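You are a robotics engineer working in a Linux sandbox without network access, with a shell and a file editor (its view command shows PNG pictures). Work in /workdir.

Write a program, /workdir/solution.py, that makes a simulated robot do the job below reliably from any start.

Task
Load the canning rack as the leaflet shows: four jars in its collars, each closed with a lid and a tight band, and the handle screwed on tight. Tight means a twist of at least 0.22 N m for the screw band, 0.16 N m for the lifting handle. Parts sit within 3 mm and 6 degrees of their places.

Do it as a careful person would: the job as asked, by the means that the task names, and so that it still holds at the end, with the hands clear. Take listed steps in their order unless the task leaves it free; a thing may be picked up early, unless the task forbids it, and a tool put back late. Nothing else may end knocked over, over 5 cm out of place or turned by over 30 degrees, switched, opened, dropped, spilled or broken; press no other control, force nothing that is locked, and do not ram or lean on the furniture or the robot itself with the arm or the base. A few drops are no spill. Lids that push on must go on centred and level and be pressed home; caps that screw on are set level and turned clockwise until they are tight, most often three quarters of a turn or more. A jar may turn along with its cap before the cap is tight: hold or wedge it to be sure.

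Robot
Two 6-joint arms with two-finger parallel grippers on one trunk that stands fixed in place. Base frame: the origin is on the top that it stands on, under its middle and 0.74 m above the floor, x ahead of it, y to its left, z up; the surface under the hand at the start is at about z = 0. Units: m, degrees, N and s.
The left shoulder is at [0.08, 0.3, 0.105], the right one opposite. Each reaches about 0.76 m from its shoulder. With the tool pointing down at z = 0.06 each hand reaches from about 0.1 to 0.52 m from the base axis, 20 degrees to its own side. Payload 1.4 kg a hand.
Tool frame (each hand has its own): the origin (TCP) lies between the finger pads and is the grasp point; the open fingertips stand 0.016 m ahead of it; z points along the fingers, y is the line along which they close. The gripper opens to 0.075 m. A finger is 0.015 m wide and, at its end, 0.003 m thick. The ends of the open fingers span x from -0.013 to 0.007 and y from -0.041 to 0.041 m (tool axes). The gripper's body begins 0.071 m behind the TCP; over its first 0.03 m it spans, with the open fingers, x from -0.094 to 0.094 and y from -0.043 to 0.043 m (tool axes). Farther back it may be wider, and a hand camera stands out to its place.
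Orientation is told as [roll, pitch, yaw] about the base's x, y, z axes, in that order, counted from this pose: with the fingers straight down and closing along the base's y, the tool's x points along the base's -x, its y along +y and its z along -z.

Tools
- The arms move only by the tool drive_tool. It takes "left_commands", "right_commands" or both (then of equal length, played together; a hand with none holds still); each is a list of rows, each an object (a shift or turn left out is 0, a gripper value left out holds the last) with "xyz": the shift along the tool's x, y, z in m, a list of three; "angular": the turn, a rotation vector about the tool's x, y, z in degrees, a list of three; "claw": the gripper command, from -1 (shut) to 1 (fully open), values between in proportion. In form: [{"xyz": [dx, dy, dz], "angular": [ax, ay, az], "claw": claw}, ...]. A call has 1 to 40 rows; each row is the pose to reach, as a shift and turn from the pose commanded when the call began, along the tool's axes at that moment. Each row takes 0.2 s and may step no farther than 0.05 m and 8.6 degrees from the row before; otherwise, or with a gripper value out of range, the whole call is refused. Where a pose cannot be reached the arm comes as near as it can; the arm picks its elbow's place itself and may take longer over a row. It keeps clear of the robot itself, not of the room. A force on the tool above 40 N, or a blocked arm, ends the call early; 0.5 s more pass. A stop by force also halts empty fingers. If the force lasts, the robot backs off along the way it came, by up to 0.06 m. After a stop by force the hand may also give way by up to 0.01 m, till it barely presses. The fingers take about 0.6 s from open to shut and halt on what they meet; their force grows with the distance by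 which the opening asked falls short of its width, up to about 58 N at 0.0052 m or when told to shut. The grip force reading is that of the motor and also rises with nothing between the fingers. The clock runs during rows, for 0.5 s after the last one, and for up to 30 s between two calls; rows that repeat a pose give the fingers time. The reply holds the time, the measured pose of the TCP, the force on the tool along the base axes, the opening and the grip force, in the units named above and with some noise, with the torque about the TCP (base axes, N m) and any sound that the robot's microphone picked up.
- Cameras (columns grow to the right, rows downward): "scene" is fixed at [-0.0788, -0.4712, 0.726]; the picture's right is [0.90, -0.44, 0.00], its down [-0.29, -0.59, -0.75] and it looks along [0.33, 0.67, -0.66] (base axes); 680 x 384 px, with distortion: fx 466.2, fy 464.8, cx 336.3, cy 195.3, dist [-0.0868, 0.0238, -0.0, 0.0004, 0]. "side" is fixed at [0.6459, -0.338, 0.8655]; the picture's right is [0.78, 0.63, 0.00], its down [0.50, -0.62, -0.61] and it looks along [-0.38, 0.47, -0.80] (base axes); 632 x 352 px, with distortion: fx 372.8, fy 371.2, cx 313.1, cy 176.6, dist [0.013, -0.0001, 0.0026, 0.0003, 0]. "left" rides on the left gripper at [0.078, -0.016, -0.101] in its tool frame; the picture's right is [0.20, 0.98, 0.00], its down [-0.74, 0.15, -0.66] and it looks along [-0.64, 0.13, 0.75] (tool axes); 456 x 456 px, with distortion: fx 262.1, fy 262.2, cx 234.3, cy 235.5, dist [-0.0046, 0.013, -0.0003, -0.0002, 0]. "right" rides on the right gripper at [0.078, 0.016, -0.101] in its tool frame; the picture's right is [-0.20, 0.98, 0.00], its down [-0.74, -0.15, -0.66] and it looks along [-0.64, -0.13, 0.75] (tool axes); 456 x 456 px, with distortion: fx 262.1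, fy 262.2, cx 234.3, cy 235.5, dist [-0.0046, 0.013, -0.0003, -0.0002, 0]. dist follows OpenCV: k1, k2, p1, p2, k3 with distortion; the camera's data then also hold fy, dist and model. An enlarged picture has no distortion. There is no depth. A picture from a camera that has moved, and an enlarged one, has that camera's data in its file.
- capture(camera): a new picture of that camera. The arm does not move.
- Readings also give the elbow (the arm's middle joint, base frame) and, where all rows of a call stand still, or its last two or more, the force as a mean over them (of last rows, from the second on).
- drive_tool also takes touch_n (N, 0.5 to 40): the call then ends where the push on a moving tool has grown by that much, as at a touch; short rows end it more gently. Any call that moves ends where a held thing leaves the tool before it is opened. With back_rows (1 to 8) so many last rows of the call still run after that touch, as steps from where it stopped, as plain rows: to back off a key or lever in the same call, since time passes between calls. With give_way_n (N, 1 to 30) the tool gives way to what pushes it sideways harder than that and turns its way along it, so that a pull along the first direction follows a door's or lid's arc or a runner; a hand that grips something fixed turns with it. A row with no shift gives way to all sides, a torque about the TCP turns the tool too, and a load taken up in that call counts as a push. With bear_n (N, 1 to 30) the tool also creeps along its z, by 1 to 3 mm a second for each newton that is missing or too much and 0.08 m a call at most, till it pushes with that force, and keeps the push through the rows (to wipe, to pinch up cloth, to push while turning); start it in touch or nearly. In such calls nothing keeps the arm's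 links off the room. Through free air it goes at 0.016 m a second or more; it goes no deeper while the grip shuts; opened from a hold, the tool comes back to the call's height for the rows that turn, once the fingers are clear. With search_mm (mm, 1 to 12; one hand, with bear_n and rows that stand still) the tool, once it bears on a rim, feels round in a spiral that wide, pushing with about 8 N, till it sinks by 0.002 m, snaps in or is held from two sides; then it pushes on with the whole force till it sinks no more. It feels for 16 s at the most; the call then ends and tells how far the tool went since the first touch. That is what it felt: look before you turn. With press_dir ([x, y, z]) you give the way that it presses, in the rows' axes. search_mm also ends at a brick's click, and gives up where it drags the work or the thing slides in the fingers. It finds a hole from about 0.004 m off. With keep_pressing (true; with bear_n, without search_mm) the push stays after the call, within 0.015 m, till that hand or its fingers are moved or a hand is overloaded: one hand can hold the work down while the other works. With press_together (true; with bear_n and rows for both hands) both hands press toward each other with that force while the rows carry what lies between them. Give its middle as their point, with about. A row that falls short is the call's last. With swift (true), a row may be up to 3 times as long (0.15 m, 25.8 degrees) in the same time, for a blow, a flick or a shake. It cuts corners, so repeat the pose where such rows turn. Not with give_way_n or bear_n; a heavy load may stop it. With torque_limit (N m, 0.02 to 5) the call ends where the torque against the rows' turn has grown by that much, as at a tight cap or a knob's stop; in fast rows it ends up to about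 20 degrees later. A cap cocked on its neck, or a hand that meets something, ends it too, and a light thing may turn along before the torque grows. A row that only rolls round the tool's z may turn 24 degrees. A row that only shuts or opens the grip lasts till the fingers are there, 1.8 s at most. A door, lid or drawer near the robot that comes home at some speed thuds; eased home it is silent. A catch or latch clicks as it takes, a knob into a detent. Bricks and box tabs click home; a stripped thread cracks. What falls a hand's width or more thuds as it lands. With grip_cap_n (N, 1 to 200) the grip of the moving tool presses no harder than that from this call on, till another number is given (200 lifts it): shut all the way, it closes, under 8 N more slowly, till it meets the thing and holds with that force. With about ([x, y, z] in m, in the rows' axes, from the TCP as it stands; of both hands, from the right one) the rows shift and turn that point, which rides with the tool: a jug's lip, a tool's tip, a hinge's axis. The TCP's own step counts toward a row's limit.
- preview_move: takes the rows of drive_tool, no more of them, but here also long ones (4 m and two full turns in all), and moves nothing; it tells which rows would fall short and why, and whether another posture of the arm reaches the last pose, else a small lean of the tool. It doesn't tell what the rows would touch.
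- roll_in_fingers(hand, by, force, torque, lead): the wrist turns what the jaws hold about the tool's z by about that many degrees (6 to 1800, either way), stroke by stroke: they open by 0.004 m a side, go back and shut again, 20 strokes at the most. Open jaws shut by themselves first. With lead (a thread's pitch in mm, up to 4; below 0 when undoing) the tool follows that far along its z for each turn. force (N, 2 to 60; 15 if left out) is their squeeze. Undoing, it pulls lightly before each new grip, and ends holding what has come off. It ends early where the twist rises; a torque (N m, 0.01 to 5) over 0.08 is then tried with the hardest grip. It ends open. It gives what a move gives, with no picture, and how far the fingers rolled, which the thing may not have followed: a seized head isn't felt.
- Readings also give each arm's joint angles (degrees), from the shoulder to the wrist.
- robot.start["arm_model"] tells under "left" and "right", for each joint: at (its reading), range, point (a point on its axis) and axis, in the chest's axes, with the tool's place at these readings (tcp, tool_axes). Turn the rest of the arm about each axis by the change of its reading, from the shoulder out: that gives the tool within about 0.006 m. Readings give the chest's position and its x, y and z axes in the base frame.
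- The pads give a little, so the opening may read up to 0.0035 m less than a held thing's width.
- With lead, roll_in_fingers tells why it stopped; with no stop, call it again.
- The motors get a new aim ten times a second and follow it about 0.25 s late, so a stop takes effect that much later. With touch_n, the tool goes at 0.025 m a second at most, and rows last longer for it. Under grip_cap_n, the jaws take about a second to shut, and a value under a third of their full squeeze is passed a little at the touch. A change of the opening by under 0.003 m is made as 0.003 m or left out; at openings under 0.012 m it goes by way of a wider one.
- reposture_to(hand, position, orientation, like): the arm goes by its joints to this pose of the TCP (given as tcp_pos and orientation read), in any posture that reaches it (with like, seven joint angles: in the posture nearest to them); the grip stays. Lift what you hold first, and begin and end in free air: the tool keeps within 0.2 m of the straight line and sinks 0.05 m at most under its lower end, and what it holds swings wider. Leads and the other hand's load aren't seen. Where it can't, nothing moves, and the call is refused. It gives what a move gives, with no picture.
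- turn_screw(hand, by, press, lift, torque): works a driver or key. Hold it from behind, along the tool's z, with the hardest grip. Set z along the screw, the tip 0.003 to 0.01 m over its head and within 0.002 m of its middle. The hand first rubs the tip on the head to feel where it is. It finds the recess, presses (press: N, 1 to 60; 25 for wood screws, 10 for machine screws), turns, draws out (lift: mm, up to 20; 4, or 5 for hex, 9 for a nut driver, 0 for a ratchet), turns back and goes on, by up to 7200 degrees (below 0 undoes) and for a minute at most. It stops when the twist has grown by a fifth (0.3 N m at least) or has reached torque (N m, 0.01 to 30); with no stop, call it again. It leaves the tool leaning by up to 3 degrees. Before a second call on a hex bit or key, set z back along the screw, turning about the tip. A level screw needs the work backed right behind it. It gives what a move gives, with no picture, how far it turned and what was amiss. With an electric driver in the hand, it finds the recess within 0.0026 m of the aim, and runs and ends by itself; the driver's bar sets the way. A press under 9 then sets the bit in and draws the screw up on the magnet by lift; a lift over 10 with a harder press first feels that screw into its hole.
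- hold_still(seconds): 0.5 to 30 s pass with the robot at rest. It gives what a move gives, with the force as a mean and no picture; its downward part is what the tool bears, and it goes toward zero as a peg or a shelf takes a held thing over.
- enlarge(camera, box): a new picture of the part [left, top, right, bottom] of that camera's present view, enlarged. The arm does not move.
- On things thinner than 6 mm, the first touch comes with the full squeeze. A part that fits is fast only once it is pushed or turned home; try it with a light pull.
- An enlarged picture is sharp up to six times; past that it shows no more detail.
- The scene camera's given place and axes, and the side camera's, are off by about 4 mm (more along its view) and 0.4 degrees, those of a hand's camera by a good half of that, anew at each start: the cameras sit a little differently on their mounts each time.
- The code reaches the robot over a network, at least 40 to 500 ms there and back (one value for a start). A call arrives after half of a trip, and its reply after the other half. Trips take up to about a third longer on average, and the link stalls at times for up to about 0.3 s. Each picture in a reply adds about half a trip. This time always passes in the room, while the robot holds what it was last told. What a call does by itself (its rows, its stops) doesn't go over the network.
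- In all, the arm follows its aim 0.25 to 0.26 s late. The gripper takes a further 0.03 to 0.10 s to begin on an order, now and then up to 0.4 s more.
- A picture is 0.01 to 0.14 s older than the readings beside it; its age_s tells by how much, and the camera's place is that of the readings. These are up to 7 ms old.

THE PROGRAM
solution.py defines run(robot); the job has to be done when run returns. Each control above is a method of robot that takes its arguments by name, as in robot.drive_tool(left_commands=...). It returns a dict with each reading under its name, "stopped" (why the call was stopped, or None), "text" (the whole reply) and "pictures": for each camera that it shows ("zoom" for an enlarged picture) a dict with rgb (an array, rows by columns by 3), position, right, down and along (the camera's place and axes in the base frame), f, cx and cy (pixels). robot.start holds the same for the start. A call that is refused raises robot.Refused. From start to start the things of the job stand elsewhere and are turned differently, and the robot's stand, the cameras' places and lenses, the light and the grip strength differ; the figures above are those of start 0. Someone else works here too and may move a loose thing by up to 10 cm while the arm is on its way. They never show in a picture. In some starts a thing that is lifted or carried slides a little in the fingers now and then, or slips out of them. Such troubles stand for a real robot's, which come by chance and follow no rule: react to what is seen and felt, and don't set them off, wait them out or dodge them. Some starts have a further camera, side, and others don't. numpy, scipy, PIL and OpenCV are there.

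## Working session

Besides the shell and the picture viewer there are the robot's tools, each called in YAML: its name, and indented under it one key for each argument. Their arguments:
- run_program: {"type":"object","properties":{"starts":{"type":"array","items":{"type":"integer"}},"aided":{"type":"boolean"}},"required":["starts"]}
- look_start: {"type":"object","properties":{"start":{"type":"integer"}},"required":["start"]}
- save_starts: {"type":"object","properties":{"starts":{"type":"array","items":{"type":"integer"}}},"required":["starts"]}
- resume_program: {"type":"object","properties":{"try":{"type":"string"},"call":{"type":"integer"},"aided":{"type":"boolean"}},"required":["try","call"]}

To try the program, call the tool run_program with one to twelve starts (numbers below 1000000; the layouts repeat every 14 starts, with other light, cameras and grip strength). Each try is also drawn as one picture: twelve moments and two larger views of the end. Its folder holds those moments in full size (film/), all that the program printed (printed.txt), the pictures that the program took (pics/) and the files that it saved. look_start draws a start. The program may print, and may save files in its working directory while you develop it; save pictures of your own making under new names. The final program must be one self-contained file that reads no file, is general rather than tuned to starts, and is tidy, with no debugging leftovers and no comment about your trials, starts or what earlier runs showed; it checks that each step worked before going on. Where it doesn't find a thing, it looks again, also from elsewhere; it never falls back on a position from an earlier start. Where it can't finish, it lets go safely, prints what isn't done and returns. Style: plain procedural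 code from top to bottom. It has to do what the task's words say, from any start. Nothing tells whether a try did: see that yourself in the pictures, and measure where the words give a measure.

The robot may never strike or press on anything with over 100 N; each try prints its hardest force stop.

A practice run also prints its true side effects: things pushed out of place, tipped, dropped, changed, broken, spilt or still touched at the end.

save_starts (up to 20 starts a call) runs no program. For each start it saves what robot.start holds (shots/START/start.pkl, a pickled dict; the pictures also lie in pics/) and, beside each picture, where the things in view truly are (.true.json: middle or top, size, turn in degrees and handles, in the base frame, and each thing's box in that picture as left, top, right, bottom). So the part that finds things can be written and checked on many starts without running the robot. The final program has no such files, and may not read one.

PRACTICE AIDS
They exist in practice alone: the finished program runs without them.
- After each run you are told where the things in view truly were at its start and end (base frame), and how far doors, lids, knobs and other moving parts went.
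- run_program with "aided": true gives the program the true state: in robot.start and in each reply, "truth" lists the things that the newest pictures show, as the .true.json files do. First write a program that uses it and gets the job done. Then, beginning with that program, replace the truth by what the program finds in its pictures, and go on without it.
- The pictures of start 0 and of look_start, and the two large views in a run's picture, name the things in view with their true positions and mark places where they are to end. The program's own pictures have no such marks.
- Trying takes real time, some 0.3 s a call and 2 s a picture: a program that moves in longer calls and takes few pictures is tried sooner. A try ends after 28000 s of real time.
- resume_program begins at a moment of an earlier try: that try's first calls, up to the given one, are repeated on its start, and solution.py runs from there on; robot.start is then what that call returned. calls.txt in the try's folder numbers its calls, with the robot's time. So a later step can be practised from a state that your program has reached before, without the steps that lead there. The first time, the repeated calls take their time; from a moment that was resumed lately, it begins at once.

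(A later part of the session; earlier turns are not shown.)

View /workdir/tmp/a.png

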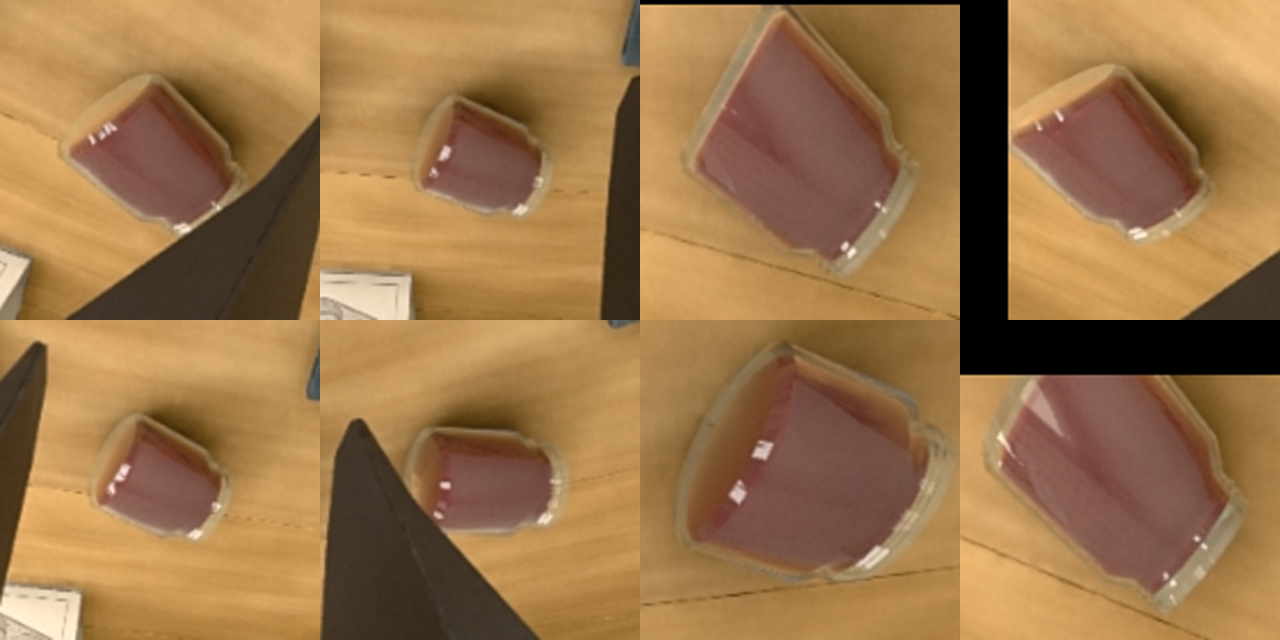

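```bash
cd /workdir && wc -l src/*.py && cat mk.sh && cat ed.py && cat dev.py && cat exp_full.py
```

```text
   70 src/p0_head.py
  108 src/p1_kin.py
  417 src/p2_vision.py
  148 src/p3_motion.py
  272 src/p4_map.py
   77 src/p5_calib.py
  138 src/p6_survey.py
  342 src/p7_carry.py
  335 src/p8_screw.py
   70 src/p9_run.py
 1977 total
#!/bin/sh
# usage: mk.sh exp.py  -> dev build ; mk.sh -> final build
cd /workdir
if [ -n "$1" ]; then cat src/p*.py dev.py "$@" > solution.py; else cat src/p*.py > solution.py; fi
python3 -m py_compile solution.py
def sub(f,a,b):
    f='/workdir/'+f; s=open(f).read(); assert s.count(a)==1,(f,s.count(a),a); open(f,'w').write(s.replace(a,b))
def between(f,a,b,new):
    f='/workdir/'+f; s=open(f).read(); i=s.index(a); j=s.index(b,i) if b else len(s); open(f,'w').write(s[:i]+new+s[j:])


# ================================================================ DEV ONLY
import pickle, time, os, traceback
np.set_printoptions(suppress=True,linewidth=250,precision=1)
_LOG=open('log.txt','a'); _ALL=open('all.txt','a'); D_ARMS={}
D={'calls':0,'truth':[],'T':None,'t':0,'depth':0,'n':0}
NAMES={'jar':'currant jelly jar','lid':'sealing lid','band':'screw band','handle':'lifting handle','rack':'canning rack'}
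def log(*a):
    print(f"[{D['calls']:4d} {D['t']:6.1f}]"+'  '*D['depth'],*a,file=_LOG,flush=True)
def mm(p): return np.round(np.asarray(p,float)*1000,1)
class Spy:
    def __init__(s,robot): s.r=robot; s.start=robot.start; s.Refused=robot.Refused
    def __getattr__(s,n):
        f=getattr(s.r,n)
        def g(**k):
            D['calls']+=1
            r=f(**k)
            if r.get('truth') and n in('capture','enlarge'): D['truth']=r['truth']
            if 'time_s' in r: D['t']=r['time_s']
            if r.get('stopped') and not ('touch_n' in k and 'changed by as much' in r['stopped']): log('   STOP',{a:b for a,b in k.items() if 'commands' not in a and a!='press_dir'},r['stopped'][:150])
            if n=='drive_tool':
                for h in HANDS:
                    if h+'_commands' in k:
                        p=tcp_pose({**D_ARMS[h],'reply':r}) if h in D_ARMS else read_pose(r,h)
                        head=r['text'].split('time_s')[0].replace('\n',' ')
                        print(f"[{D['calls']:4d} {D['t']:6.1f}]",h[0],len(k[h+'_commands']),mm(k[h+'_commands'][-1].get('xyz',[0,0,0])),'->',mm(p[0]),r[h+'_orientation'],'F',r[h+'_contact_force'],'M',r[h+'_moment'],'w',r[h+'_gripper_width'],{a:b for a,b in k.items() if 'commands' not in a and a!='press_dir'},head[:400],file=_ALL,flush=True)
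            snd=[(a,b) for a,b in r.items() if 'sound' in a and b]
            if snd: log('   SOUND',snd)
            return r
        return g
def tnear(kind,p):
    c=[t for t in D['truth'] if t['name']==NAMES[kind]]
    if not c or D['T'] is None: return None
    for t in c: t['c']=D['T'][0]+D['T'][1]@np.array(t['centre'])
    return min(c,key=lambda t:np.linalg.norm(t['c']-p))
def centre_of(part):
    k=part['kind']; return part['place']+part['axis']*(HANDLE_LENGTH/2 if k=='handle' else HEIGHT.get(k,0)/2)
def desc(part):
    if part is None: return 'None'
    part={**part,'kind':{'knob':'handle','socket':'handle'}.get(part['kind'],part['kind'])}
    c=centre_of(part); t=tnear(part['kind'],c) if part['kind'] in NAMES else None
    s=f"{part['kind']}@{mm(part['place'])} sc {part.get('score',0):.2f}"
    if part['axis'][2]<0.9999: s+=f" ax {np.round(part['axis'],3).tolist()}"
    if part['kind']=='stud':
        t=tnear('rack',c); return s+(f" err {mm(c-t['c'])[:2]}" if t else '')
    if t: s+=f" err {mm(c-t['c'])} tilt {t['tilt']} yaw {t['yaw']}"
    return s
def pdesc(arm,pose):
    return f"{arm['hand'][0]} {mm(pose[0])} q {np.round(np.degrees(joints_for(arm,pose)))} lean {np.degrees(np.arccos(np.clip(-pose[1][2,2],-1,1))):.0f}"
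def status(arm,tag=''):
    log(tag,pdesc(arm,tcp_pose(arm)),'F',reading(arm,'contact_force'),'M',reading(arm,'moment'),'w',reading(arm,'gripper_width'),'g',reading(arm,'grasp_force'))
def keep(name,view,**kw):
    os.makedirs('views',exist_ok=True); D['n']+=1
    v={k:x for k,x in view.items() if k not in('edges','mask')}; v['rgb']=v['rgb'].astype(np.uint8); v.update(kw); v['truth']=D['truth']; v['T']=D['T']
    pickle.dump(v,open(f"views/{D['calls']:04d}_{name}.pkl",'wb'))
def checkpoint(world):
    w={k:v for k,v in world.items() if k not in('arms','views')}; w['views']=[]
    w['arms']={h:{k:v for k,v in a.items() if k!='robot'} for h,a in world['arms'].items()}
    for k in('to_tall','to_low'): w[k]=w[k].astype(np.float32)
    os.makedirs('ckpt',exist_ok=True); pickle.dump((w,dict(D)),open(f"ckpt/{D['calls']}.pkl",'wb')); log('CKPT',D['calls'],world['load'])
def restore(robot,f):
    w,d=pickle.load(open(f,'rb')); D.update(d); D['depth']=0
    for a in w['arms'].values(): a['robot']=robot
    D_ARMS.update(w['arms'])
    return w
def wrap_fn(name,before=None,after=None):
    if name not in globals(): return
    f=globals()[name]
    def g(*a,**k):
        if before: before(*a,**k)
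        D['depth']+=1; t0=time.process_time()
        try: r=f(*a,**k)
        finally: D['depth']-=1
        D['cpu']=time.process_time()-t0
        if after: after(r,*a,**k)
        return r
    globals()[name]=g
def after_cal(r,world):
    rk=world['rack']; log('calibrated',r,mm(rk[0]),np.degrees(np.arctan2(rk[1][1,0],rk[1][0,0])))
    t=[t for t in D['truth'] if t['name']==NAMES['rack']]
    if t and r:
        t=t[0]; R=turn(UP*wrap(4*(np.arctan2(rk[1][1,0],rk[1][0,0])-np.radians(t['yaw'])))/4)
        R=np.eye(3) if np.abs(R[1,0])<0.012 else R
        D['T']=(rk[0]-R@at_height(t['centre'],0),R); log('frame',mm(D['T'][0]),np.degrees(R[1,0]))
def after_bear(r,world):
    for p in sorted(world['parts'],key=lambda p:p['kind']): log('  part',p['kind'],mm(p['place']),round(p['merit'],2))
wrap_fn('make_arms',None,lambda r,*a:D_ARMS.update(r))
wrap_fn('calibrate',None,after_cal)
wrap_fn('fit_errors',None,lambda r,s,k:log('fit',list(s),mm(r[1][0]),round(r[2],2)))
wrap_fn('get_bearings',None,after_bear)
wrap_fn('next_errand',lambda w,*a:checkpoint(w),lambda r,*a:log('errand',r[0]['kind'],mm(r[0]['place']),pdesc(r[1],r[2]),'slot',r[3],f"cpu {D['cpu']:.1f}"))
wrap_fn('pick_up',None,lambda r,w,arm,*a:status(arm,f'pick_up {r}'))
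wrap_fn('put_in_slot',None,lambda r,w,arm,*a:log('put_in_slot',r))
wrap_fn('set_aside',lambda *a:log('set_aside'))
wrap_fn('let_slip',lambda w,arm:status(arm,'let_slip'))
wrap_fn('find_rack_again',lambda *a:log('find_rack_again'),lambda r,w,a:log('rack',mm(w['rack'][0])))
wrap_fn('track_rack',None,lambda r,w,v:log('track_rack',mm(w['rack'][0]),(lambda t:mm(w['rack'][0]-t['c'])[:2] if t else '')(tnear('rack',w['rack'][0]))))
wrap_fn('track_stud',None,lambda r,w,v:(log('track_stud',r,mm(w['rack'][0]),(lambda t:mm(w['rack'][0]-t['c'])[:2] if t else '')(tnear('rack',w['rack'][0]))),keep('stud',v,rack=w['rack'])))
wrap_fn('sits_on_stud',None,lambda r,*a:log('sits_on_stud',r,[(t['centre'],t['tilt']) for t in D['truth'] if 'lifting' in t['name'] or 'rack' in t['name']]))
wrap_fn('sits_in_slot',None,lambda r,*a:log('sits',r))
wrap_fn('measure_held',lambda arm:log('held',mm(arm['held']['place'])),lambda r,arm:log('held',mm(arm['held']['place'])))
wrap_fn('lower',lambda arm,pose,c:log('lower to',pdesc(arm,pose)),lambda r,arm,*a:status(arm,f'left {r*1000:.1f}'))
wrap_fn('settle',None,lambda r,arm,*a,**k:r>0.0012 and log('settle left',mm(r)))
wrap_fn('screw_band',lambda w,*a:checkpoint(w))
wrap_fn('turner_for',None,lambda r,*a:log('turner',r[0]['hand'],np.degrees(r[1:])))
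wrap_fn('turn_about',None,lambda r,arm,*a,**k:status(arm,'turned'))
wrap_fn('wedge_and_turn',None,lambda r,arm,*a:status(arm,f'wedge {r}'))
wrap_fn('feel_home',None,lambda r,arm,*a:(status(arm,f'feel_home {r*1000:.1f}'),log(arm['reply']['text'][:400].replace('\n',' | ')) if D.get('text') else 0))
wrap_fn('mount_handle',lambda w:checkpoint(w))
wrap_fn('shaft_grip',None,lambda r,w,arm,h:log('shaft_grip',round(r[0],2),pdesc(arm,r[1]) if r[1] else None))
wrap_fn('meeting',None,lambda r,w,g,t:log('meeting',r and (pdesc(g,r[0]),pdesc(t,r[1])),f"cpu {D['cpu']:.1f}"))
wrap_fn('hand_over',None,lambda r,w,g,t:(status(t,f'hand_over {r}'),checkpoint(w)))
wrap_fn('put_on_stud',None,lambda r,w,a,*x:status(a,f'put_on_stud {r}'))
wrap_fn('screw_down',None,lambda r,a,*x:log('screwed down'))
_step=take_next_step
def take_next_step(world):
    try: _step(world)
    except Exception: log(traceback.format_exc()[-600:]); raise
wrap_fn('loose_parts',lambda w,k,c:any(p['kind']==k for p in w['parts']) or log('SEARCH',k))
def after_fit(r,view,part,*a,**k):
    if view['lens'][0,0]>290: log('fit',desc(r),'moved',mm(r['place']-part['place'])); keep('fit',view,guess=part,part=r)
wrap_fn('fit_part',None,after_fit)
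wrap_fn('note_parts',None,lambda r,w,v:keep('note',v,parts=[dict(p) for p in w['parts']]) if D.get('notes') else None)
_run=run
def run(robot):
    try: main(Spy(robot))
    except Exception as e:
        log(traceback.format_exc()); print('EXC',repr(e))
    log('END')
def main(robot):
    _run(robot)
```

```bash
cd /workdir && cat src/p0_head.py src/p1_kin.py
```

```text
"""Loads the canning rack as its leaflet shows: jars, lids, screw bands, then the lifting handle.

Units are metres and radians unless a name says otherwise. A pose is a pair (position, axes), the
axes being the columns of a rotation matrix. "Read" poses are those that the motors report; all
others are true poses, got from the read ones through a calibration on the rack's hole pattern.
"""
from itertools import combinations, product

import cv2
import numpy as np
from scipy import ndimage
from scipy.optimize import least_squares, linear_sum_assignment
from scipy.spatial import cKDTree
from scipy.spatial.transform import Rotation

# The robot.
HANDS = ("left", "right")
SIDE = {"left": 1, "right": -1}
BASE_X, BASE_Y = 0.06, 0.3
SHOULDER_OUT, SHOULDER_UP = 0.02, 0.105
UPPER_ARM, FOREARM, WRIST_LINK = 0.264, 0.25224, 0.0741
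ELBOW_KINK = np.arctan2(0.06, 0.245)
WRIST_TO_TCP = np.array([0.044, 0.0, 0.1662])
JOINT_LOW = np.radians([-140, -42, 2, -88, -88, -118])  # a shoulder folded farther back falls over in its play
JOINT_HIGH = np.radians([140, 118, 175, 88, 88, 118])
JOINT_STIFFNESS = np.array([160, 200, 160, 14, 12, 8.0])
SAG = np.radians([0, 1.3, 0.3, 0, 0, 0])  # how far each joint gives unread, per metre of reach
TOOL_DOWN = np.diag([-1.0, 1.0, -1.0])
CAMERA_PLACE = np.array([0.0782, -0.0162, -0.1006])
CAMERA_RIGHT = np.array([0.203, 0.9792, 0.0])
CAMERA_ALONG = np.array([-0.6425, 0.1331, 0.7546])
OPENING = 0.075
UP = np.array([0.0, 0.0, 1.0])
FINGER_CORNERS = np.array([[x, y, z] for x, thick, z in (
    (0.007, 0.003, 0.016), (-0.008, 0.003, 0.016), (0.007, 0.031, -0.06), (-0.096, 0.031, -0.058)) for y in (0, thick)])

# The rack and its parts.
HOLE_PITCH, HOLE_ROWS = 0.01262, 12
PLATE_TOP, PLATE_HALF = 0.005, 0.085
COLLAR_OFFSET, COLLAR_INNER, COLLAR_OUTER, COLLAR_TOP = 0.0458, 0.0285, 0.031, 0.0245
BOSS_RADIUS, STUD_TOP = 0.01, 0.023
PEDESTAL_TOP = 0.024
RADIUS = {"collar": 0.033, "jar": 0.028, "lid": 0.0235, "band": 0.027}
HEIGHT = {"collar": 0.025, "jar": 0.064, "lid": 0.004, "band": 0.014}
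SEAT = {"collar": 0.0, "jar": 0.004, "lid": 0.066, "band": 0.057, "handle": 0.012}  # height of the foot when in place
THREAD_TRAVEL = 0.005
LEAST_SCORE = {"jar": 0.3, "lid": 0.45, "band": 0.4, "handle": 0.33}

# How each part is held: how high up on it, how far ahead of the TCP, the opening beforehand, force, width.
GRIPS = {"jar": {"height": 0.04, "ahead": 0.005, "opening": 0.075, "force": 25, "width": 0.0555},
         "lid": {"height": 0.002, "ahead": 0.0105, "opening": 0.066, "force": 12, "width": 0.0455},
         "band": {"height": 0.007, "ahead": 0.0095, "opening": 0.072, "force": 25, "width": 0.053},
         "handle": {"height": 0.037, "ahead": 0.006, "opening": 0.03, "force": 30, "width": 0.009},
         "knob": {"height": 0.097, "ahead": 0.001, "opening": 0.056, "force": 30, "width": 0.029}}
HANDLE_LENGTH, KNOB_MIDDLE, KNOB_RADIUS = 0.11, 0.013, 0.015

# Each part is round about an axis. Its rims: height, radius, and the range of the cosine to the line of
# sight within which the rim shows. Its flanks: height and radius at both ends.
RIMS = {"jar": [(0.059, 0.0203, -0.3, 1), (0.064, 0.02, -1, 0), (0.064, 0.0235, -0.3, 1), (0.001, 0.0275, -1, -0.3),
                (0.005, 0.0255, -1, -0.2), (0.0575, 0.0203, -1, -0.3)],
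        "lid": [(0.0033, 0.0235, -1, 1), (0.0043, 0.0097, -1, 1)],
        "band": [(0.014, 0.0188, -1, 1), (0.014, 0.0259, -1, 1), (0.0, 0.027, -1, -0.3)],
        "collar": [(COLLAR_TOP, COLLAR_INNER, -1, 1), (COLLAR_TOP, COLLAR_OUTER, -1, 1)],
        "handle": [(0.0, 0.009, -1, 0), (0.014, 0.009, -1, 0), (0.11, 0.008, -1, 0)],
        "knob": [(0.0905, 0.0147, -1, 0), (0.103, 0.0147, 0, 1), (0.11, 0.0093, -1, 1)],
        "socket": [(0.0, 0.009, -1, 0), (0.014, 0.009, -1, 0.6), (0.014, 0.005, -1, 0)]}
FLANKS = {"jar": [(0.006, 0.028, 0.046, 0.028), (0.008, 0.0255, 0.045, 0.0255), (0.049, 0.025, 0.054, 0.0215)],
          "socket": [(0.001, 0.009, 0.013, 0.009), (0.018, 0.005, 0.05, 0.005)],
          "handle": [(0.001, 0.009, 0.013, 0.009), (0.018, 0.005, 0.08, 0.005), (0.085, 0.009, 0.0905, 0.0147),
                     (0.0915, 0.0147, 0.1025, 0.0147), (0.1035, 0.0147, 0.109, 0.009)]}

# ---------------------------------------------------------------- geometry and kinematics

def turn(vector):
    """The rotation matrix of a rotation vector."""
    return cv2.Rodrigues(np.array(vector, float))[0]


def turn_between(a, b):
    """The rotation vector, in base axes, that takes the axes a to the axes b."""
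    return Rotation.from_matrix(b @ a.T).as_rotvec()


def unit(v):
    return v / np.linalg.norm(v, axis=-1, keepdims=True)


def wrap(angle):
    return (angle + np.pi) % (2 * np.pi) - np.pi


def at_height(point, z):
    return np.array([point[0], point[1], z])


def tool_axes(yaw, lean=0.0):
    """Fingers down and closing level; the camera looks toward yaw, and lean tips the fingers that way."""
    return turn(UP * yaw) @ turn([0, -lean, 0]) @ TOOL_DOWN


def arm_base(hand):
    return np.array([BASE_X, SIDE[hand] * BASE_Y, 0.0])


def bearing(hand, point):
    """Direction and level distance of a point from the arm's base."""
    d = point[:2] - arm_base(hand)[:2]
    return np.arctan2(d[1], d[0]), np.hypot(*d)


def forward(hand, q):
    """The TCP's pose at the joint angles q (base, shoulder, elbow, wrist pitch, wrist yaw, roll)."""
    slopes = np.array([q[1], q[1] + q[2] - ELBOW_KINK, q[1] + q[2] + q[3]])
    lengths = np.array([UPPER_ARM, FOREARM, WRIST_LINK])
    swing = turn(UP * q[0])
    wrist = swing @ [SHOULDER_OUT + lengths @ np.sin(slopes), 0, SHOULDER_UP + lengths @ np.cos(slopes)]
    axes = swing @ turn([0, slopes[2], 0]) @ turn([q[4], 0, 0]) @ turn(UP * q[5])
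    return arm_base(hand) + wrist + axes @ WRIST_TO_TCP, axes


def inverse(hand, pose):
    """Joint angles for a pose, elbow up; the elbow's is below its range where the pose is too far."""
    wrist = pose[0] - pose[1] @ WRIST_TO_TCP - arm_base(hand)
    swing = np.arctan2(wrist[1], wrist[0])
    m = turn(-UP * swing) @ pose[1]
    slope = np.arctan2(m[0, 2], m[2, 2]) % (2 * np.pi)
    out = np.hypot(wrist[0], wrist[1]) - SHOULDER_OUT - WRIST_LINK * np.sin(slope)
    up = wrist[2] - SHOULDER_UP - WRIST_LINK * np.cos(slope)
    cosine = (out ** 2 + up ** 2 - UPPER_ARM ** 2 - FOREARM ** 2) / (2 * UPPER_ARM * FOREARM)
    bend = np.arccos(np.clip(cosine, -1, 1))
    shoulder = np.arctan2(out, up) - np.arctan2(FOREARM * np.sin(bend), UPPER_ARM + FOREARM * np.cos(bend))
    elbow = bend + ELBOW_KINK if cosine < 1 else 1 - cosine
    return np.array([swing, shoulder, elbow, slope - shoulder - elbow,
                     -np.arcsin(m[1, 2]), np.arctan2(m[1, 0], m[1, 1])])


def true_pose(hand, errors, read):
    """Where the TCP truly is at a read pose. errors: six joint offsets, the base's tilt and shift."""
    position, axes = forward(hand, inverse(hand, read) + errors[:6] + SAG * bearing(hand, read[0])[1])
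    tilt = turn([errors[6], errors[7], 0])
    return arm_base(hand) + errors[8:11] + tilt @ (position - arm_base(hand)), tilt @ axes


def joints_for(arm, pose):
    """The joint readings at which the TCP is truly at this pose."""
    hand, errors = arm["hand"], arm["errors"]
    tilt = turn([errors[6], errors[7], 0]).T
    level = arm_base(hand) + tilt @ (pose[0] - arm_base(hand) - errors[8:11]), tilt @ pose[1]
    q = inverse(hand, level) - errors[:6]
    return q - SAG * bearing(hand, forward(hand, q)[0])[1]


def joint_room(q):
    """How far the tightest joint is from its end; a nearly stretched elbow counts as near its end."""
    return min(np.min(q - JOINT_LOW), np.min(JOINT_HIGH - q), (q[2] - ELBOW_KINK - np.radians(12)) / 2)


def camera_mount(hand, errors):
    """The hand camera's pose in the tool frame. errors[11:] are its shift and turn on the mount."""
    mirror = np.array([1, SIDE[hand], 1])
    along = unit(CAMERA_ALONG * mirror)
    down = unit(np.cross(along, CAMERA_RIGHT * mirror * SIDE[hand]))
    axes = np.stack([np.cross(down, along), down, along], 1)
    return CAMERA_PLACE * mirror + errors[11:14], turn(errors[14:17]) @ axes


def compose(a, b):
    return a[0] + a[1] @ b[0], a[1] @ b[1]


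def invert(a):
    return -a[1].T @ a[0], a[1].T


def read_pose(reply, hand):
    angles = Rotation.from_euler("xyz", reply[hand + "_orientation"], degrees=True)
    return np.array(reply[hand + "_tcp_pos"], float), angles.as_matrix() @ TOOL_DOWN
```

```bash
cd /workdir && cat src/p2_vision.py
```

```text
# ---------------------------------------------------------------- pictures

def make_view(picture, pose):
    """A picture together with its lens and the pose of its camera."""
    lens = np.array([[picture["f"], 0, picture["cx"]], [0, picture.get("fy", picture["f"]), picture["cy"]],
                     [0, 0, 1]], float)
    return {"rgb": np.asarray(picture["rgb"], np.float32), "lens": lens, "pose": pose,
            "dist": np.array(picture.get("dist", np.zeros(5)), float)}


def fixed_view(picture):
    axes = np.stack([picture["right"], picture["down"], picture["along"]], 1)
    return make_view(picture, (np.array(picture["position"], float), Rotation.from_matrix(axes).as_matrix()))


def project(view, points):
    """Pixel positions of points; those behind the camera or far to its side land outside the picture."""
    local = (np.asarray(points) - view["pose"][0]) @ view["pose"][1]
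    depth = np.maximum(local[..., 2], 1e-6)
    x, y = np.clip(local[..., 0] / depth, -2, 2), np.clip(local[..., 1] / depth, -2, 2)
    k1, k2, p1, p2, k3 = view["dist"]
    r2 = x * x + y * y
    gain = 1 + r2 * (k1 + r2 * (k2 + r2 * k3))
    u = x * gain + 2 * p1 * x * y + p2 * (r2 + 2 * x * x)
    v = y * gain + 2 * p2 * x * y + p1 * (r2 + 2 * y * y)
    lens = view["lens"]
    return np.stack([lens[0, 0] * u + lens[0, 2], lens[1, 1] * v + lens[1, 2]], -1)


def sight_lines(view, pixels):
    flat = cv2.undistortPoints(np.asarray(pixels, float).reshape(-1, 1, 2), view["lens"], view["dist"])
    return unit(np.c_[flat.reshape(-1, 2), np.ones(len(flat))]) @ view["pose"][1].T


def on_level(view, pixels, z):
    """Where the sight lines through pixels meet the level z."""
    lines = sight_lines(view, pixels)
    return view["pose"][0] + lines * ((z - view["pose"][0][2]) / lines[:, 2])[:, None]


def sample(image, pixels):
    """The picture's values at pixel positions given as a rows by columns by 2 array."""
    pixels = pixels.astype(np.float32)
    return cv2.remap(image, pixels[..., 0], pixels[..., 1], cv2.INTER_CUBIC, borderMode=cv2.BORDER_REPLICATE)


def in_picture(view, pixels, border=1):
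    rows, columns = view["rgb"].shape[:2]
    return np.all((pixels >= border) & (pixels <= np.array([columns, rows]) - 1 - border), -1)


def level_grid(centre, half, step):
    """Points of a level square about centre: rows run along x and columns along y."""
    ticks = np.arange(-round(half / step), round(half / step) + 1) * step
    return np.asarray(centre) + np.stack(np.broadcast_arrays(ticks[:, None], ticks[None, :], 0.0), -1)


def circle(radius, count):
    angles = np.arange(count) * 2 * np.pi / count
    return radius * np.stack([np.cos(angles), np.sin(angles), 0 * angles], 1)


# ---------------------------------------------------------------- the rack's holes

def find_holes(view, centre, half):
    """Pixel positions of dark dots of the holes' size on the level of the rack's plate."""
    step = 0.0005
    grid = level_grid(at_height(centre, PLATE_TOP), half, step)
    pixels = project(view, grid)
    grey = np.maximum(sample(view["rgb"], pixels).mean(2), 0) + 8
    shade = np.log(grey)
    smooth = cv2.GaussianBlur(shade, (0, 0), 2.2)
    blob = cv2.GaussianBlur(shade, (0, 0), 5.8) - cv2.GaussianBlur(shade, (0, 0), 2.9)
    inside = ndimage.minimum_filter(in_picture(view, pixels), 17, mode="constant")
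    inside[:10], inside[-10:], inside[:, :10], inside[:, -10:] = False, False, False, False
    ring = np.round(circle(8.5, 12)).astype(int)
    down, across = np.mgrid[-7:8, -7:8]
    dots = []
    for row, column in zip(*np.nonzero((blob == ndimage.maximum_filter(blob, 9)) & (blob > 0.05) & inside)):
        around = np.sort(smooth[row + ring[:, 0], column + ring[:, 1]])
        if around[0] - smooth[row, column] < 0.3:
            continue
        light, dark = np.exp(around[3]), np.exp(smooth[row, column])
        patch = grey[row - 7:row + 8, column - 7:column + 8]
        weight = np.clip(0.75 - (patch - dark) / (light - dark), 0, 0.5) * (np.hypot(down, across) < 7.2)
        shift = np.array([(weight * down).sum(), (weight * across).sum(), 0]) / weight.sum()
        dots.append(grid[row, column] + shift * step)
    return project(view, np.array(dots).reshape(-1, 3))


def grow_lattice(points, seed, side):
    """Number the points that lie on the square lattice through seed with this side, growing outward."""
    mapping = np.array([[side[0], -side[1], seed[0]], [side[1], side[0], seed[1]], [0, 0, 1]])
    for reach, slack in ((1.5, 0.2), (2.5, 0.2), (4, 0.2), (6, 0.2), (9, 0.17), (16, 0.14), (16, 0.1)):
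        exact = cv2.perspectiveTransform(points[None], np.linalg.inv(mapping))[0]
        index = np.round(exact)
        good = (np.hypot(*(exact - index).T) < slack) & (np.hypot(*index.T) < reach)
        design = np.c_[index[good], np.ones(good.sum())]
        if good.sum() < 3 or np.linalg.matrix_rank(design) < 3:
            return np.zeros(len(points), bool), index
        mapping = np.vstack([np.linalg.lstsq(design, points[good], rcond=None)[0].T, [0, 0, 1]])
        if good.sum() >= 14 and np.linalg.svd(index[good] - index[good].mean(0))[1][1] > 4:
            mapping = cv2.findHomography(index[good], points[good])[0]
        if mapping is None or abs(np.linalg.det(mapping)) < 1e-9:
            return np.zeros(len(points), bool), index
    return good, index


def hole_is_hidden(places, eye):
    """Whether holes (in the rack's frame) are missing or hidden from the eye by the boss or a collar."""
    hidden = (np.abs(places[:, :2]).max(1) > HOLE_PITCH * HOLE_ROWS / 2) | (np.hypot(*places[:, :2].T) < BOSS_RADIUS)
    at_rim = places + (eye - places) * (COLLAR_TOP - PLATE_TOP) / (eye[2] - PLATE_TOP)
    for collar in collar_places((np.zeros(3), np.eye(3))):
        foot, rim = np.hypot(*(places - collar)[:, :2].T), np.hypot(*(at_rim - collar)[:, :2].T)
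        hidden |= (np.minimum(foot, rim) < COLLAR_OUTER) & (np.maximum(foot, rim) > COLLAR_INNER)
    return hidden


def collar_places(rack):
    corners = np.array([[1, 1, 0], [-1, 1, 0], [-1, -1, 0], [1, -1, 0]]) * COLLAR_OFFSET
    return rack[0] + corners @ rack[1].T


def solve_camera(view, points, pixels, guess):
    """The camera pose that sees points at pixels, and the median error in pixels."""
    shift, axes = invert(guess)
    spin, shift = cv2.Rodrigues(axes)[0], shift.reshape(3, 1).copy()
    keep = np.ones(len(points), bool)
    for _ in range(3):
        _, spin, shift = cv2.solvePnP(points[keep], pixels[keep], view["lens"], view["dist"], spin, shift, True)
        pose = invert((shift.ravel(), turn(spin.ravel())))
        error = np.hypot(*(project({**view, "pose": pose}, points) - pixels).T)
        keep = error < max(3 * np.median(error), 0.15)
    return pose, np.median(error)


def sight_rack(view, centre, half, known=None, trusted=True):
    """The rack's pose as this view has it, from the holes near centre; None if they do not tell.

    The pose has all six freedoms, so that it shows the error of the camera's pose as well. An earlier
    pose settles which of the four like sides is which and, if trusted, a count of the rows left in doubt.
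    """
    pixels = find_holes(view, centre, half)
    if len(pixels) < 10:
        return None
    points = on_level(view, pixels, PLATE_TOP)[:, :2]
    gaps, near = cKDTree(points).query(points, 4)
    misfit = np.abs(gaps[:, 1:3] / HOLE_PITCH - 1).max(1)
    seeds = np.argsort(misfit + 0.1 * np.abs(gaps[:, 3] / HOLE_PITCH - 1))[:12]
    good, index = max((grow_lattice(points, points[k], points[near[k, 1]] - points[k]) for k in seeds),
                      key=lambda fit: fit[0].sum())
    if good.sum() < 10:
        return None
    points, pixels = points[good], pixels[good]
    lattice = np.c_[index[good] * HOLE_PITCH, np.full(len(points), PLATE_TOP)]
    affine = np.linalg.lstsq(np.c_[lattice[:, :2], np.ones(len(points))], points, rcond=None)[0]
    rough = at_height(affine[2], 0), turn(UP * np.arctan2(affine[0, 1], affine[0, 0]))
    eye, error = solve_camera(view, lattice, pixels, compose(invert(rough), view["pose"]))
    found = compose(view["pose"], invert(eye))
    if error > 0.6 or found[1][2, 2] < np.cos(np.radians(12)) or abs(found[0][2]) > 0.04:
        return None
    choices = []
    for i in np.arange(-HOLE_ROWS, HOLE_ROWS) + 0.5:
        for j in np.arange(-HOLE_ROWS, HOLE_ROWS) + 0.5:
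            middle = np.array([i, j, 0]) * HOLE_PITCH
            if (np.abs(lattice - middle).max(1) > HOLE_PITCH * HOLE_ROWS / 2).sum() > 3:
                continue
            place = found[0] + found[1] @ middle
            misses = hole_is_hidden(lattice - middle, eye[0] - middle).sum()
            moved = known is None or not trusted or np.hypot(*(place - known[0])[:2]) > HOLE_PITCH / 2
            choices.append((misses + 3.5 * moved, misses, place))
    choices.sort(key=lambda choice: choice[0])
    if not choices or choices[0][1] > 0.15 * len(lattice) or (choices[1:] and choices[1][0] - choices[0][0] < 3):
        return None
    quarters = [found[1] @ turn(UP * k * np.pi / 2) for k in range(4)]
    axes = max(quarters, key=lambda m: m[:, 0] @ (np.eye(3) if known is None else known[1])[:, 0])
    return choices[0][2], axes


def levelled(pose):
    return at_height(pose[0], 0), turn(UP * np.arctan2(pose[1][1, 0] - pose[1][0, 1], pose[1][0, 0] + pose[1][1, 1]))



# ---------------------------------------------------------------- outlines

def edges_of(view):
    """The picture's thin edges, as unit vectors at twice the angle of their normals; faint ones shorter."""
    if "edges" not in view:
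        blur = np.clip(view["lens"][0, 0] / 350, 1.0, 2.2)
        shade = cv2.GaussianBlur(np.log(view["rgb"] + 20), (0, 0), blur)
        slope = cv2.Sobel(shade, -1, 1, 0, scale=blur / 8) + 1j * cv2.Sobel(shade, -1, 0, 1, scale=blur / 8)
        doubled = (slope ** 2).sum(2)
        size, normal = np.sqrt(np.abs(doubled)), np.exp(0.5j * np.angle(doubled))
        pixels = np.dstack(np.meshgrid(np.arange(size.shape[1]), np.arange(size.shape[0])))
        across = np.dstack([normal.real, normal.imag])
        ridge = (size >= sample(size, pixels + across)) & (size > sample(size, pixels - across))
        edges = normal ** 2 * ridge * np.clip(size / 0.06, 0, 1) * np.abs(across).max(2) ** -1
        view["edges"] = np.dstack([edges.real, edges.imag]).astype(np.float32)
    return view["edges"]


def edge_support(view, points, tangents, slack):
    """For each point of an outline: about 1 if an edge runs along it within slack pixels, else about 0."""
    field = cv2.GaussianBlur(edges_of(view), (0, 0), slack) * np.float32(np.sqrt(2 * np.pi) * slack)
    pixels = project(view, points)
    way = project(view, points + 1e-4 * tangents) - pixels
    doubled = np.exp(2j * np.arctan2(way[..., 0], -way[..., 1]))
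    found = np.stack([ndimage.map_coordinates(field[..., k], [pixels[..., 1], pixels[..., 0]], order=1) for k in (0, 1)])
    return np.clip(found[0] * doubled.real + found[1] * doubled.imag, -1, 1)


def outline(kind, places, axes, eye):
    """Points and tangents of the outline that a part shows the eye, for arrays of its place and axis."""
    angles = (np.arange(32) + 0.5) * np.pi / 16
    marks = [(height, radius, np.cos(angle), np.sin(angle), 0, 0) for height, radius, low, high in RIMS[kind]
             for angle in angles[::1 if radius > 0.012 else 2] if low <= np.cos(angle) <= high]
    for low, first, high, last in FLANKS.get(kind, []):
        marks += [(low + part * (high - low), first + part * (last - first), 0, side, 1, (last - first) / (high - low))
                  for part in np.linspace(0, 1, int((high - low) / 0.006) + 3) for side in (-1, 1)]
    height, radius, cosine, sine, flank, slope = np.array(marks).T[..., None]
    axes = np.asarray(axes)[..., None, :]
    middles = np.asarray(places)[..., None, :] + height * axes
    along = ((middles - eye) * axes).sum(-1, keepdims=True)
    off = middles - eye - along * axes
    grazing = np.clip((slope * along - radius) / np.linalg.norm(off, axis=-1, keepdims=True), -1, 1)
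    cosine, sine = np.where(flank, grazing, cosine), np.where(flank, sine * np.sqrt(1 - grazing ** 2), sine)
    outward = cosine * unit(off) + sine * np.cross(axes, unit(off))
    return middles + radius * outward, np.where(flank, axes + slope * outward, np.cross(axes, outward))


def hand_mask(view):
    """Which pixels of a hand camera's picture show the hand itself or what it holds."""
    if "mask" not in view:
        mask = np.zeros(view["rgb"].shape[:2], np.uint8)
        own = {**view, "pose": camera_mount(view["hand"], np.zeros(17))}
        half = view["opening"] / 2
        corners = [(FINGER_CORNERS + [0, half, 0]) * [1, side, 1] for side in (-1, 1)]
        corners.append(np.array([[x, y, -0.058] for x in (0.007, -0.5) for y in (-0.1, 0.1)] + [[0.007, 0, -0.09]]))
        if view["held"]:
            corners.append(outline(view["held"]["kind"], view["held"]["place"], view["held"]["axis"], own["pose"][0])[0])
        for each in corners:
            cv2.fillConvexPoly(mask, cv2.convexHull(project(own, each).astype(np.int32)), 1)
        view["mask"] = ndimage.distance_transform_edt(mask == 0) < 0.04 * view["lens"][0, 0]
    return view["mask"]


def lookup(view, image, points):
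    """An image's values at the pixels where the view has these points; zero outside the picture."""
    pixels = project(view, points)
    return ndimage.map_coordinates(image, [pixels[..., 1] + 0.5, pixels[..., 0] + 0.5], order=0, prefilter=False)


def outline_score(view, kind, places, axes, slack):
    """The mean support of a part's outline; what the view cannot see of it counts for nothing."""
    points, tangents = outline(kind, places, axes, view["pose"][0])
    return (edge_support(view, points, tangents, slack) * lookup(view, ~hand_mask(view), points)).mean(-1)


def climb(score, count, pixels, least_slack=1.0):
    """The values, count of them, at which score(values, slack) is highest, and that score.

    The search goes from coarse to fine; a value of one stands for a move of about that many pixels.
    """
    ticks = np.stack(np.meshgrid(*[np.arange(-2, 3)] * count), -1).reshape(-1, count)
    values, scale = np.zeros(count), 1.0
    while scale * pixels > 0.15 * least_slack:
        scores = score(values + scale * ticks, max(least_slack, 1.2 * scale * pixels))
        values = values + scale * ticks[scores.argmax()]
        scale /= 2
    return values, scores.max()


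def fit_part(view, part, shifts=np.eye(3)[:2], depth=False, swings=(), pivot=0.0, doubt=0.004):
    """The part fitted to the view from a guess that is off by doubt at most, with its score.

    It may move along shifts, with depth also toward the camera, and swing about the point pivot up its axis.
    """
    kind, axis = part["kind"], part["axis"]
    sight = part["place"] + axis * RIMS[kind][0][0] - view["pose"][0]
    pixel = np.linalg.norm(sight) / view["lens"][0, 0]
    step = max(1.5 * pixel, doubt / 4)
    shifts = np.array([step * shift for shift in shifts] + [0.012 * sight] * depth).reshape(-1, 3)
    swings = np.reshape(swings, (-1, 3)) * step / 0.05

    def placed(values):
        turned = unit(axis + values[..., len(shifts):] @ swings)
        return part["place"] + values[..., :len(shifts)] @ shifts + (axis - turned) * pivot, turned

    values, score = climb(lambda values, slack: outline_score(view, kind, *placed(values), slack),
                          len(shifts) + len(swings), step / pixel, max(1.0, 0.0003 / pixel))
    return {**part, **dict(zip(("place", "axis"), placed(values))), "score": score}


def fit_resting(view, part, depth=False):
    """fit_part for a part that stands or lies on something level."""
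    if part["axis"][2] > 0.5:
        return fit_part(view, part, depth=depth)
    return fit_part(view, part, swings=np.cross(UP, part["axis"]), pivot=HANDLE_LENGTH / 2)


def fit_knob(view, handle, shifts, depth=False):
    """The handle, seen from its top, shifted to where the view has its knob."""
    return {**fit_part(view, {**handle, "kind": "knob"}, shifts, depth, doubt=0.01), "kind": "handle"}


def fit_socket(view, handle, swings):
    """The handle, seen from its top, swung about its knob to where the view has its socket."""
    length = HANDLE_LENGTH - KNOB_MIDDLE
    axes = unit(handle["axis"] + np.mgrid[-0.024:0.024:0.0005, -0.005:0.005:0.0005].reshape(2, -1).T @ swings / length)
    places = handle["place"] + (handle["axis"] - axes) * length
    best = outline_score(view, "socket", places, axes, 1.5).argmax()
    guess = {**handle, "kind": "socket", "place": places[best], "axis": axes[best]}
    return {**fit_part(view, guess, [], False, swings / 4, length, 0), "kind": "handle"}


def upright(kind, place):
    return {"kind": kind, "place": np.asarray(place, float), "axis": UP}


# ---------------------------------------------------------------- colours and finding parts

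def chroma_of(view):
    """Log ratios of red to green and of green to blue."""
    shade = np.log(cv2.GaussianBlur(view["rgb"], (0, 0), 1.2) + 8)
    return shade[..., :2] - shade[..., 1:]


def bench_chroma(views):
    """The commonest warm chroma in these views, which is the bench's."""
    chroma = np.concatenate([chroma_of(view)[~hand_mask(view)][::7] for view in views])
    counts, first, second = np.histogram2d(*chroma.T, [np.arange(0, 0.6, 0.01), np.arange(0.18, 1, 0.01)])
    row, column = np.unravel_index(ndimage.gaussian_filter(counts, 3).argmax(), counts.shape)
    return np.array([first[row], second[column]]) + 0.005


def colours_of(view, bench):
    """Masks of the colours that tell the parts apart, judged against the bench's chroma."""
    red, yellow = np.moveaxis(chroma_of(view) - bench, 2, 0)
    hue = red - 0.35 * yellow
    grey = cv2.GaussianBlur(view["rgb"].mean(2), (0, 0), 1.2)
    free = ~hand_mask(view)
    glare = view["rgb"][..., 0] > 238
    wood = free & (hue < 0.08) & (hue > -0.07 - 0.07 * glare) & (yellow > -0.1) & (yellow < 0.45)
    light = np.median(grey[wood]) if wood.any() else 128
    return {"wood": wood & (grey > 0.25 * light), "red": free & (hue > 0.25),
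            "gold": free & (hue < -0.065) & (yellow > -0.2), "dark": free & (grey < 0.5 * light) & (yellow < 0.05),
            "grey": free & (yellow < -0.12) & (hue < 0.1)}


def share(view, mask, places, offsets):
    """For each place, the share of the points at these offsets from it that have the mask's colour."""
    return lookup(view, mask, np.asarray(places)[..., None, :] + offsets).mean(-1)


def has_colour(view, colours, kind, places):
    """Whether an upright part standing at each of these places fits the colours that the view has there."""
    if kind == "jar":
        return share(view, colours["red"], places, np.r_[circle(0.014, 8) + UP * 0.055, circle(0.014, 8) + UP * 0.03]) > 0.4
    if kind == "lid":
        return share(view, colours["gold"], places, np.r_[circle(0.017, 10), circle(0.005, 6)] + UP * 0.004) > 0.6
    return share(view, colours["gold"], places, circle(0.0225, 16) + UP * 0.014) > 0.45


def level_places(view, z, stride):
    """Points of the level z behind every stride-th pixel, up to 65 degrees off the vertical."""
    rows, columns = np.nonzero(~hand_mask(view)[::stride, ::stride])
    lines = sight_lines(view, stride * np.c_[columns, rows])
    lines = lines[lines[:, 2] < -np.cos(np.radians(65))]
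    return view["pose"][0] + lines * ((z - view["pose"][0][2]) / lines[:, 2:])


def best_fits(view, kind, places, axes):
    """Fits from the best of these guesses that lie apart from each other."""
    found = []
    scores = outline_score(view, kind, places, axes, 1.6) if len(places) else np.zeros(0)
    while len(scores) and scores.max() > 0.225 and len(found) < 8:
        best = scores.argmax()
        found.append(fit_resting(view, {"kind": kind, "place": places[best], "axis": axes[best]}))
        scores[np.linalg.norm(places - places[best], axis=1) < (0.13 if kind == "handle" else 0.035)] = 0
    return [part for part in found if part["score"] > LEAST_SCORE[kind]]


def find_round_parts(view, colours):
    found = []
    for kind, z in (("jar", 0), ("lid", PEDESTAL_TOP), ("lid", 0), ("band", 0)):
        top = UP * RIMS[kind][0][0]
        places = level_places(view, z + top[2], 2) - top
        places = places[has_colour(view, colours, kind, places)]
        found += best_fits(view, kind, places, np.tile(UP, (len(places), 1)))
    return found


def colours_along(view, colours, sockets, axes):
    """For lying handles: the shares of grey and of dark along the shaft, and of bench on either side of it."""
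    shaft = np.linspace(0.005, 0.075, 8)[:, None] * axes[..., None, :]
    aside = 0.015 * np.cross(UP, axes)[..., None, :]
    return [share(view, colours[name], sockets, shaft + side * aside)
            for name, side in (("grey", 0), ("dark", 0), ("wood", -1), ("wood", 1))]


def find_handle(view, colours):
    """The handle lies on its black knob and its socket; its axis runs from the socket to the knob."""
    knobs = level_places(view, KNOB_RADIUS, 3)
    knobs = knobs[(share(view, colours["dark"], knobs, circle(0.007, 8)) > 0.7)
                  & (share(view, colours["dark"], knobs, circle(0.026, 12)) < 0.55)]
    axes = unit(circle(1, 120) + UP * 0.06)
    sockets = knobs[:, None] - axes * (HANDLE_LENGTH - KNOB_MIDDLE)
    grey, _, *sides = colours_along(view, colours, sockets, axes)
    fitting = (grey > 0.6) & (np.add(*sides) > 0.6)
    found = []
    for handle in best_fits(view, "handle", sockets[fitting], np.broadcast_to(axes, sockets.shape)[fitting]):
        _, dark, *sides = colours_along(view, colours, handle["place"], handle["axis"])
        if handle["score"] > 0.55 or (dark < 0.3 and min(sides) > 0.2):
            found.append(handle)
    return found
```

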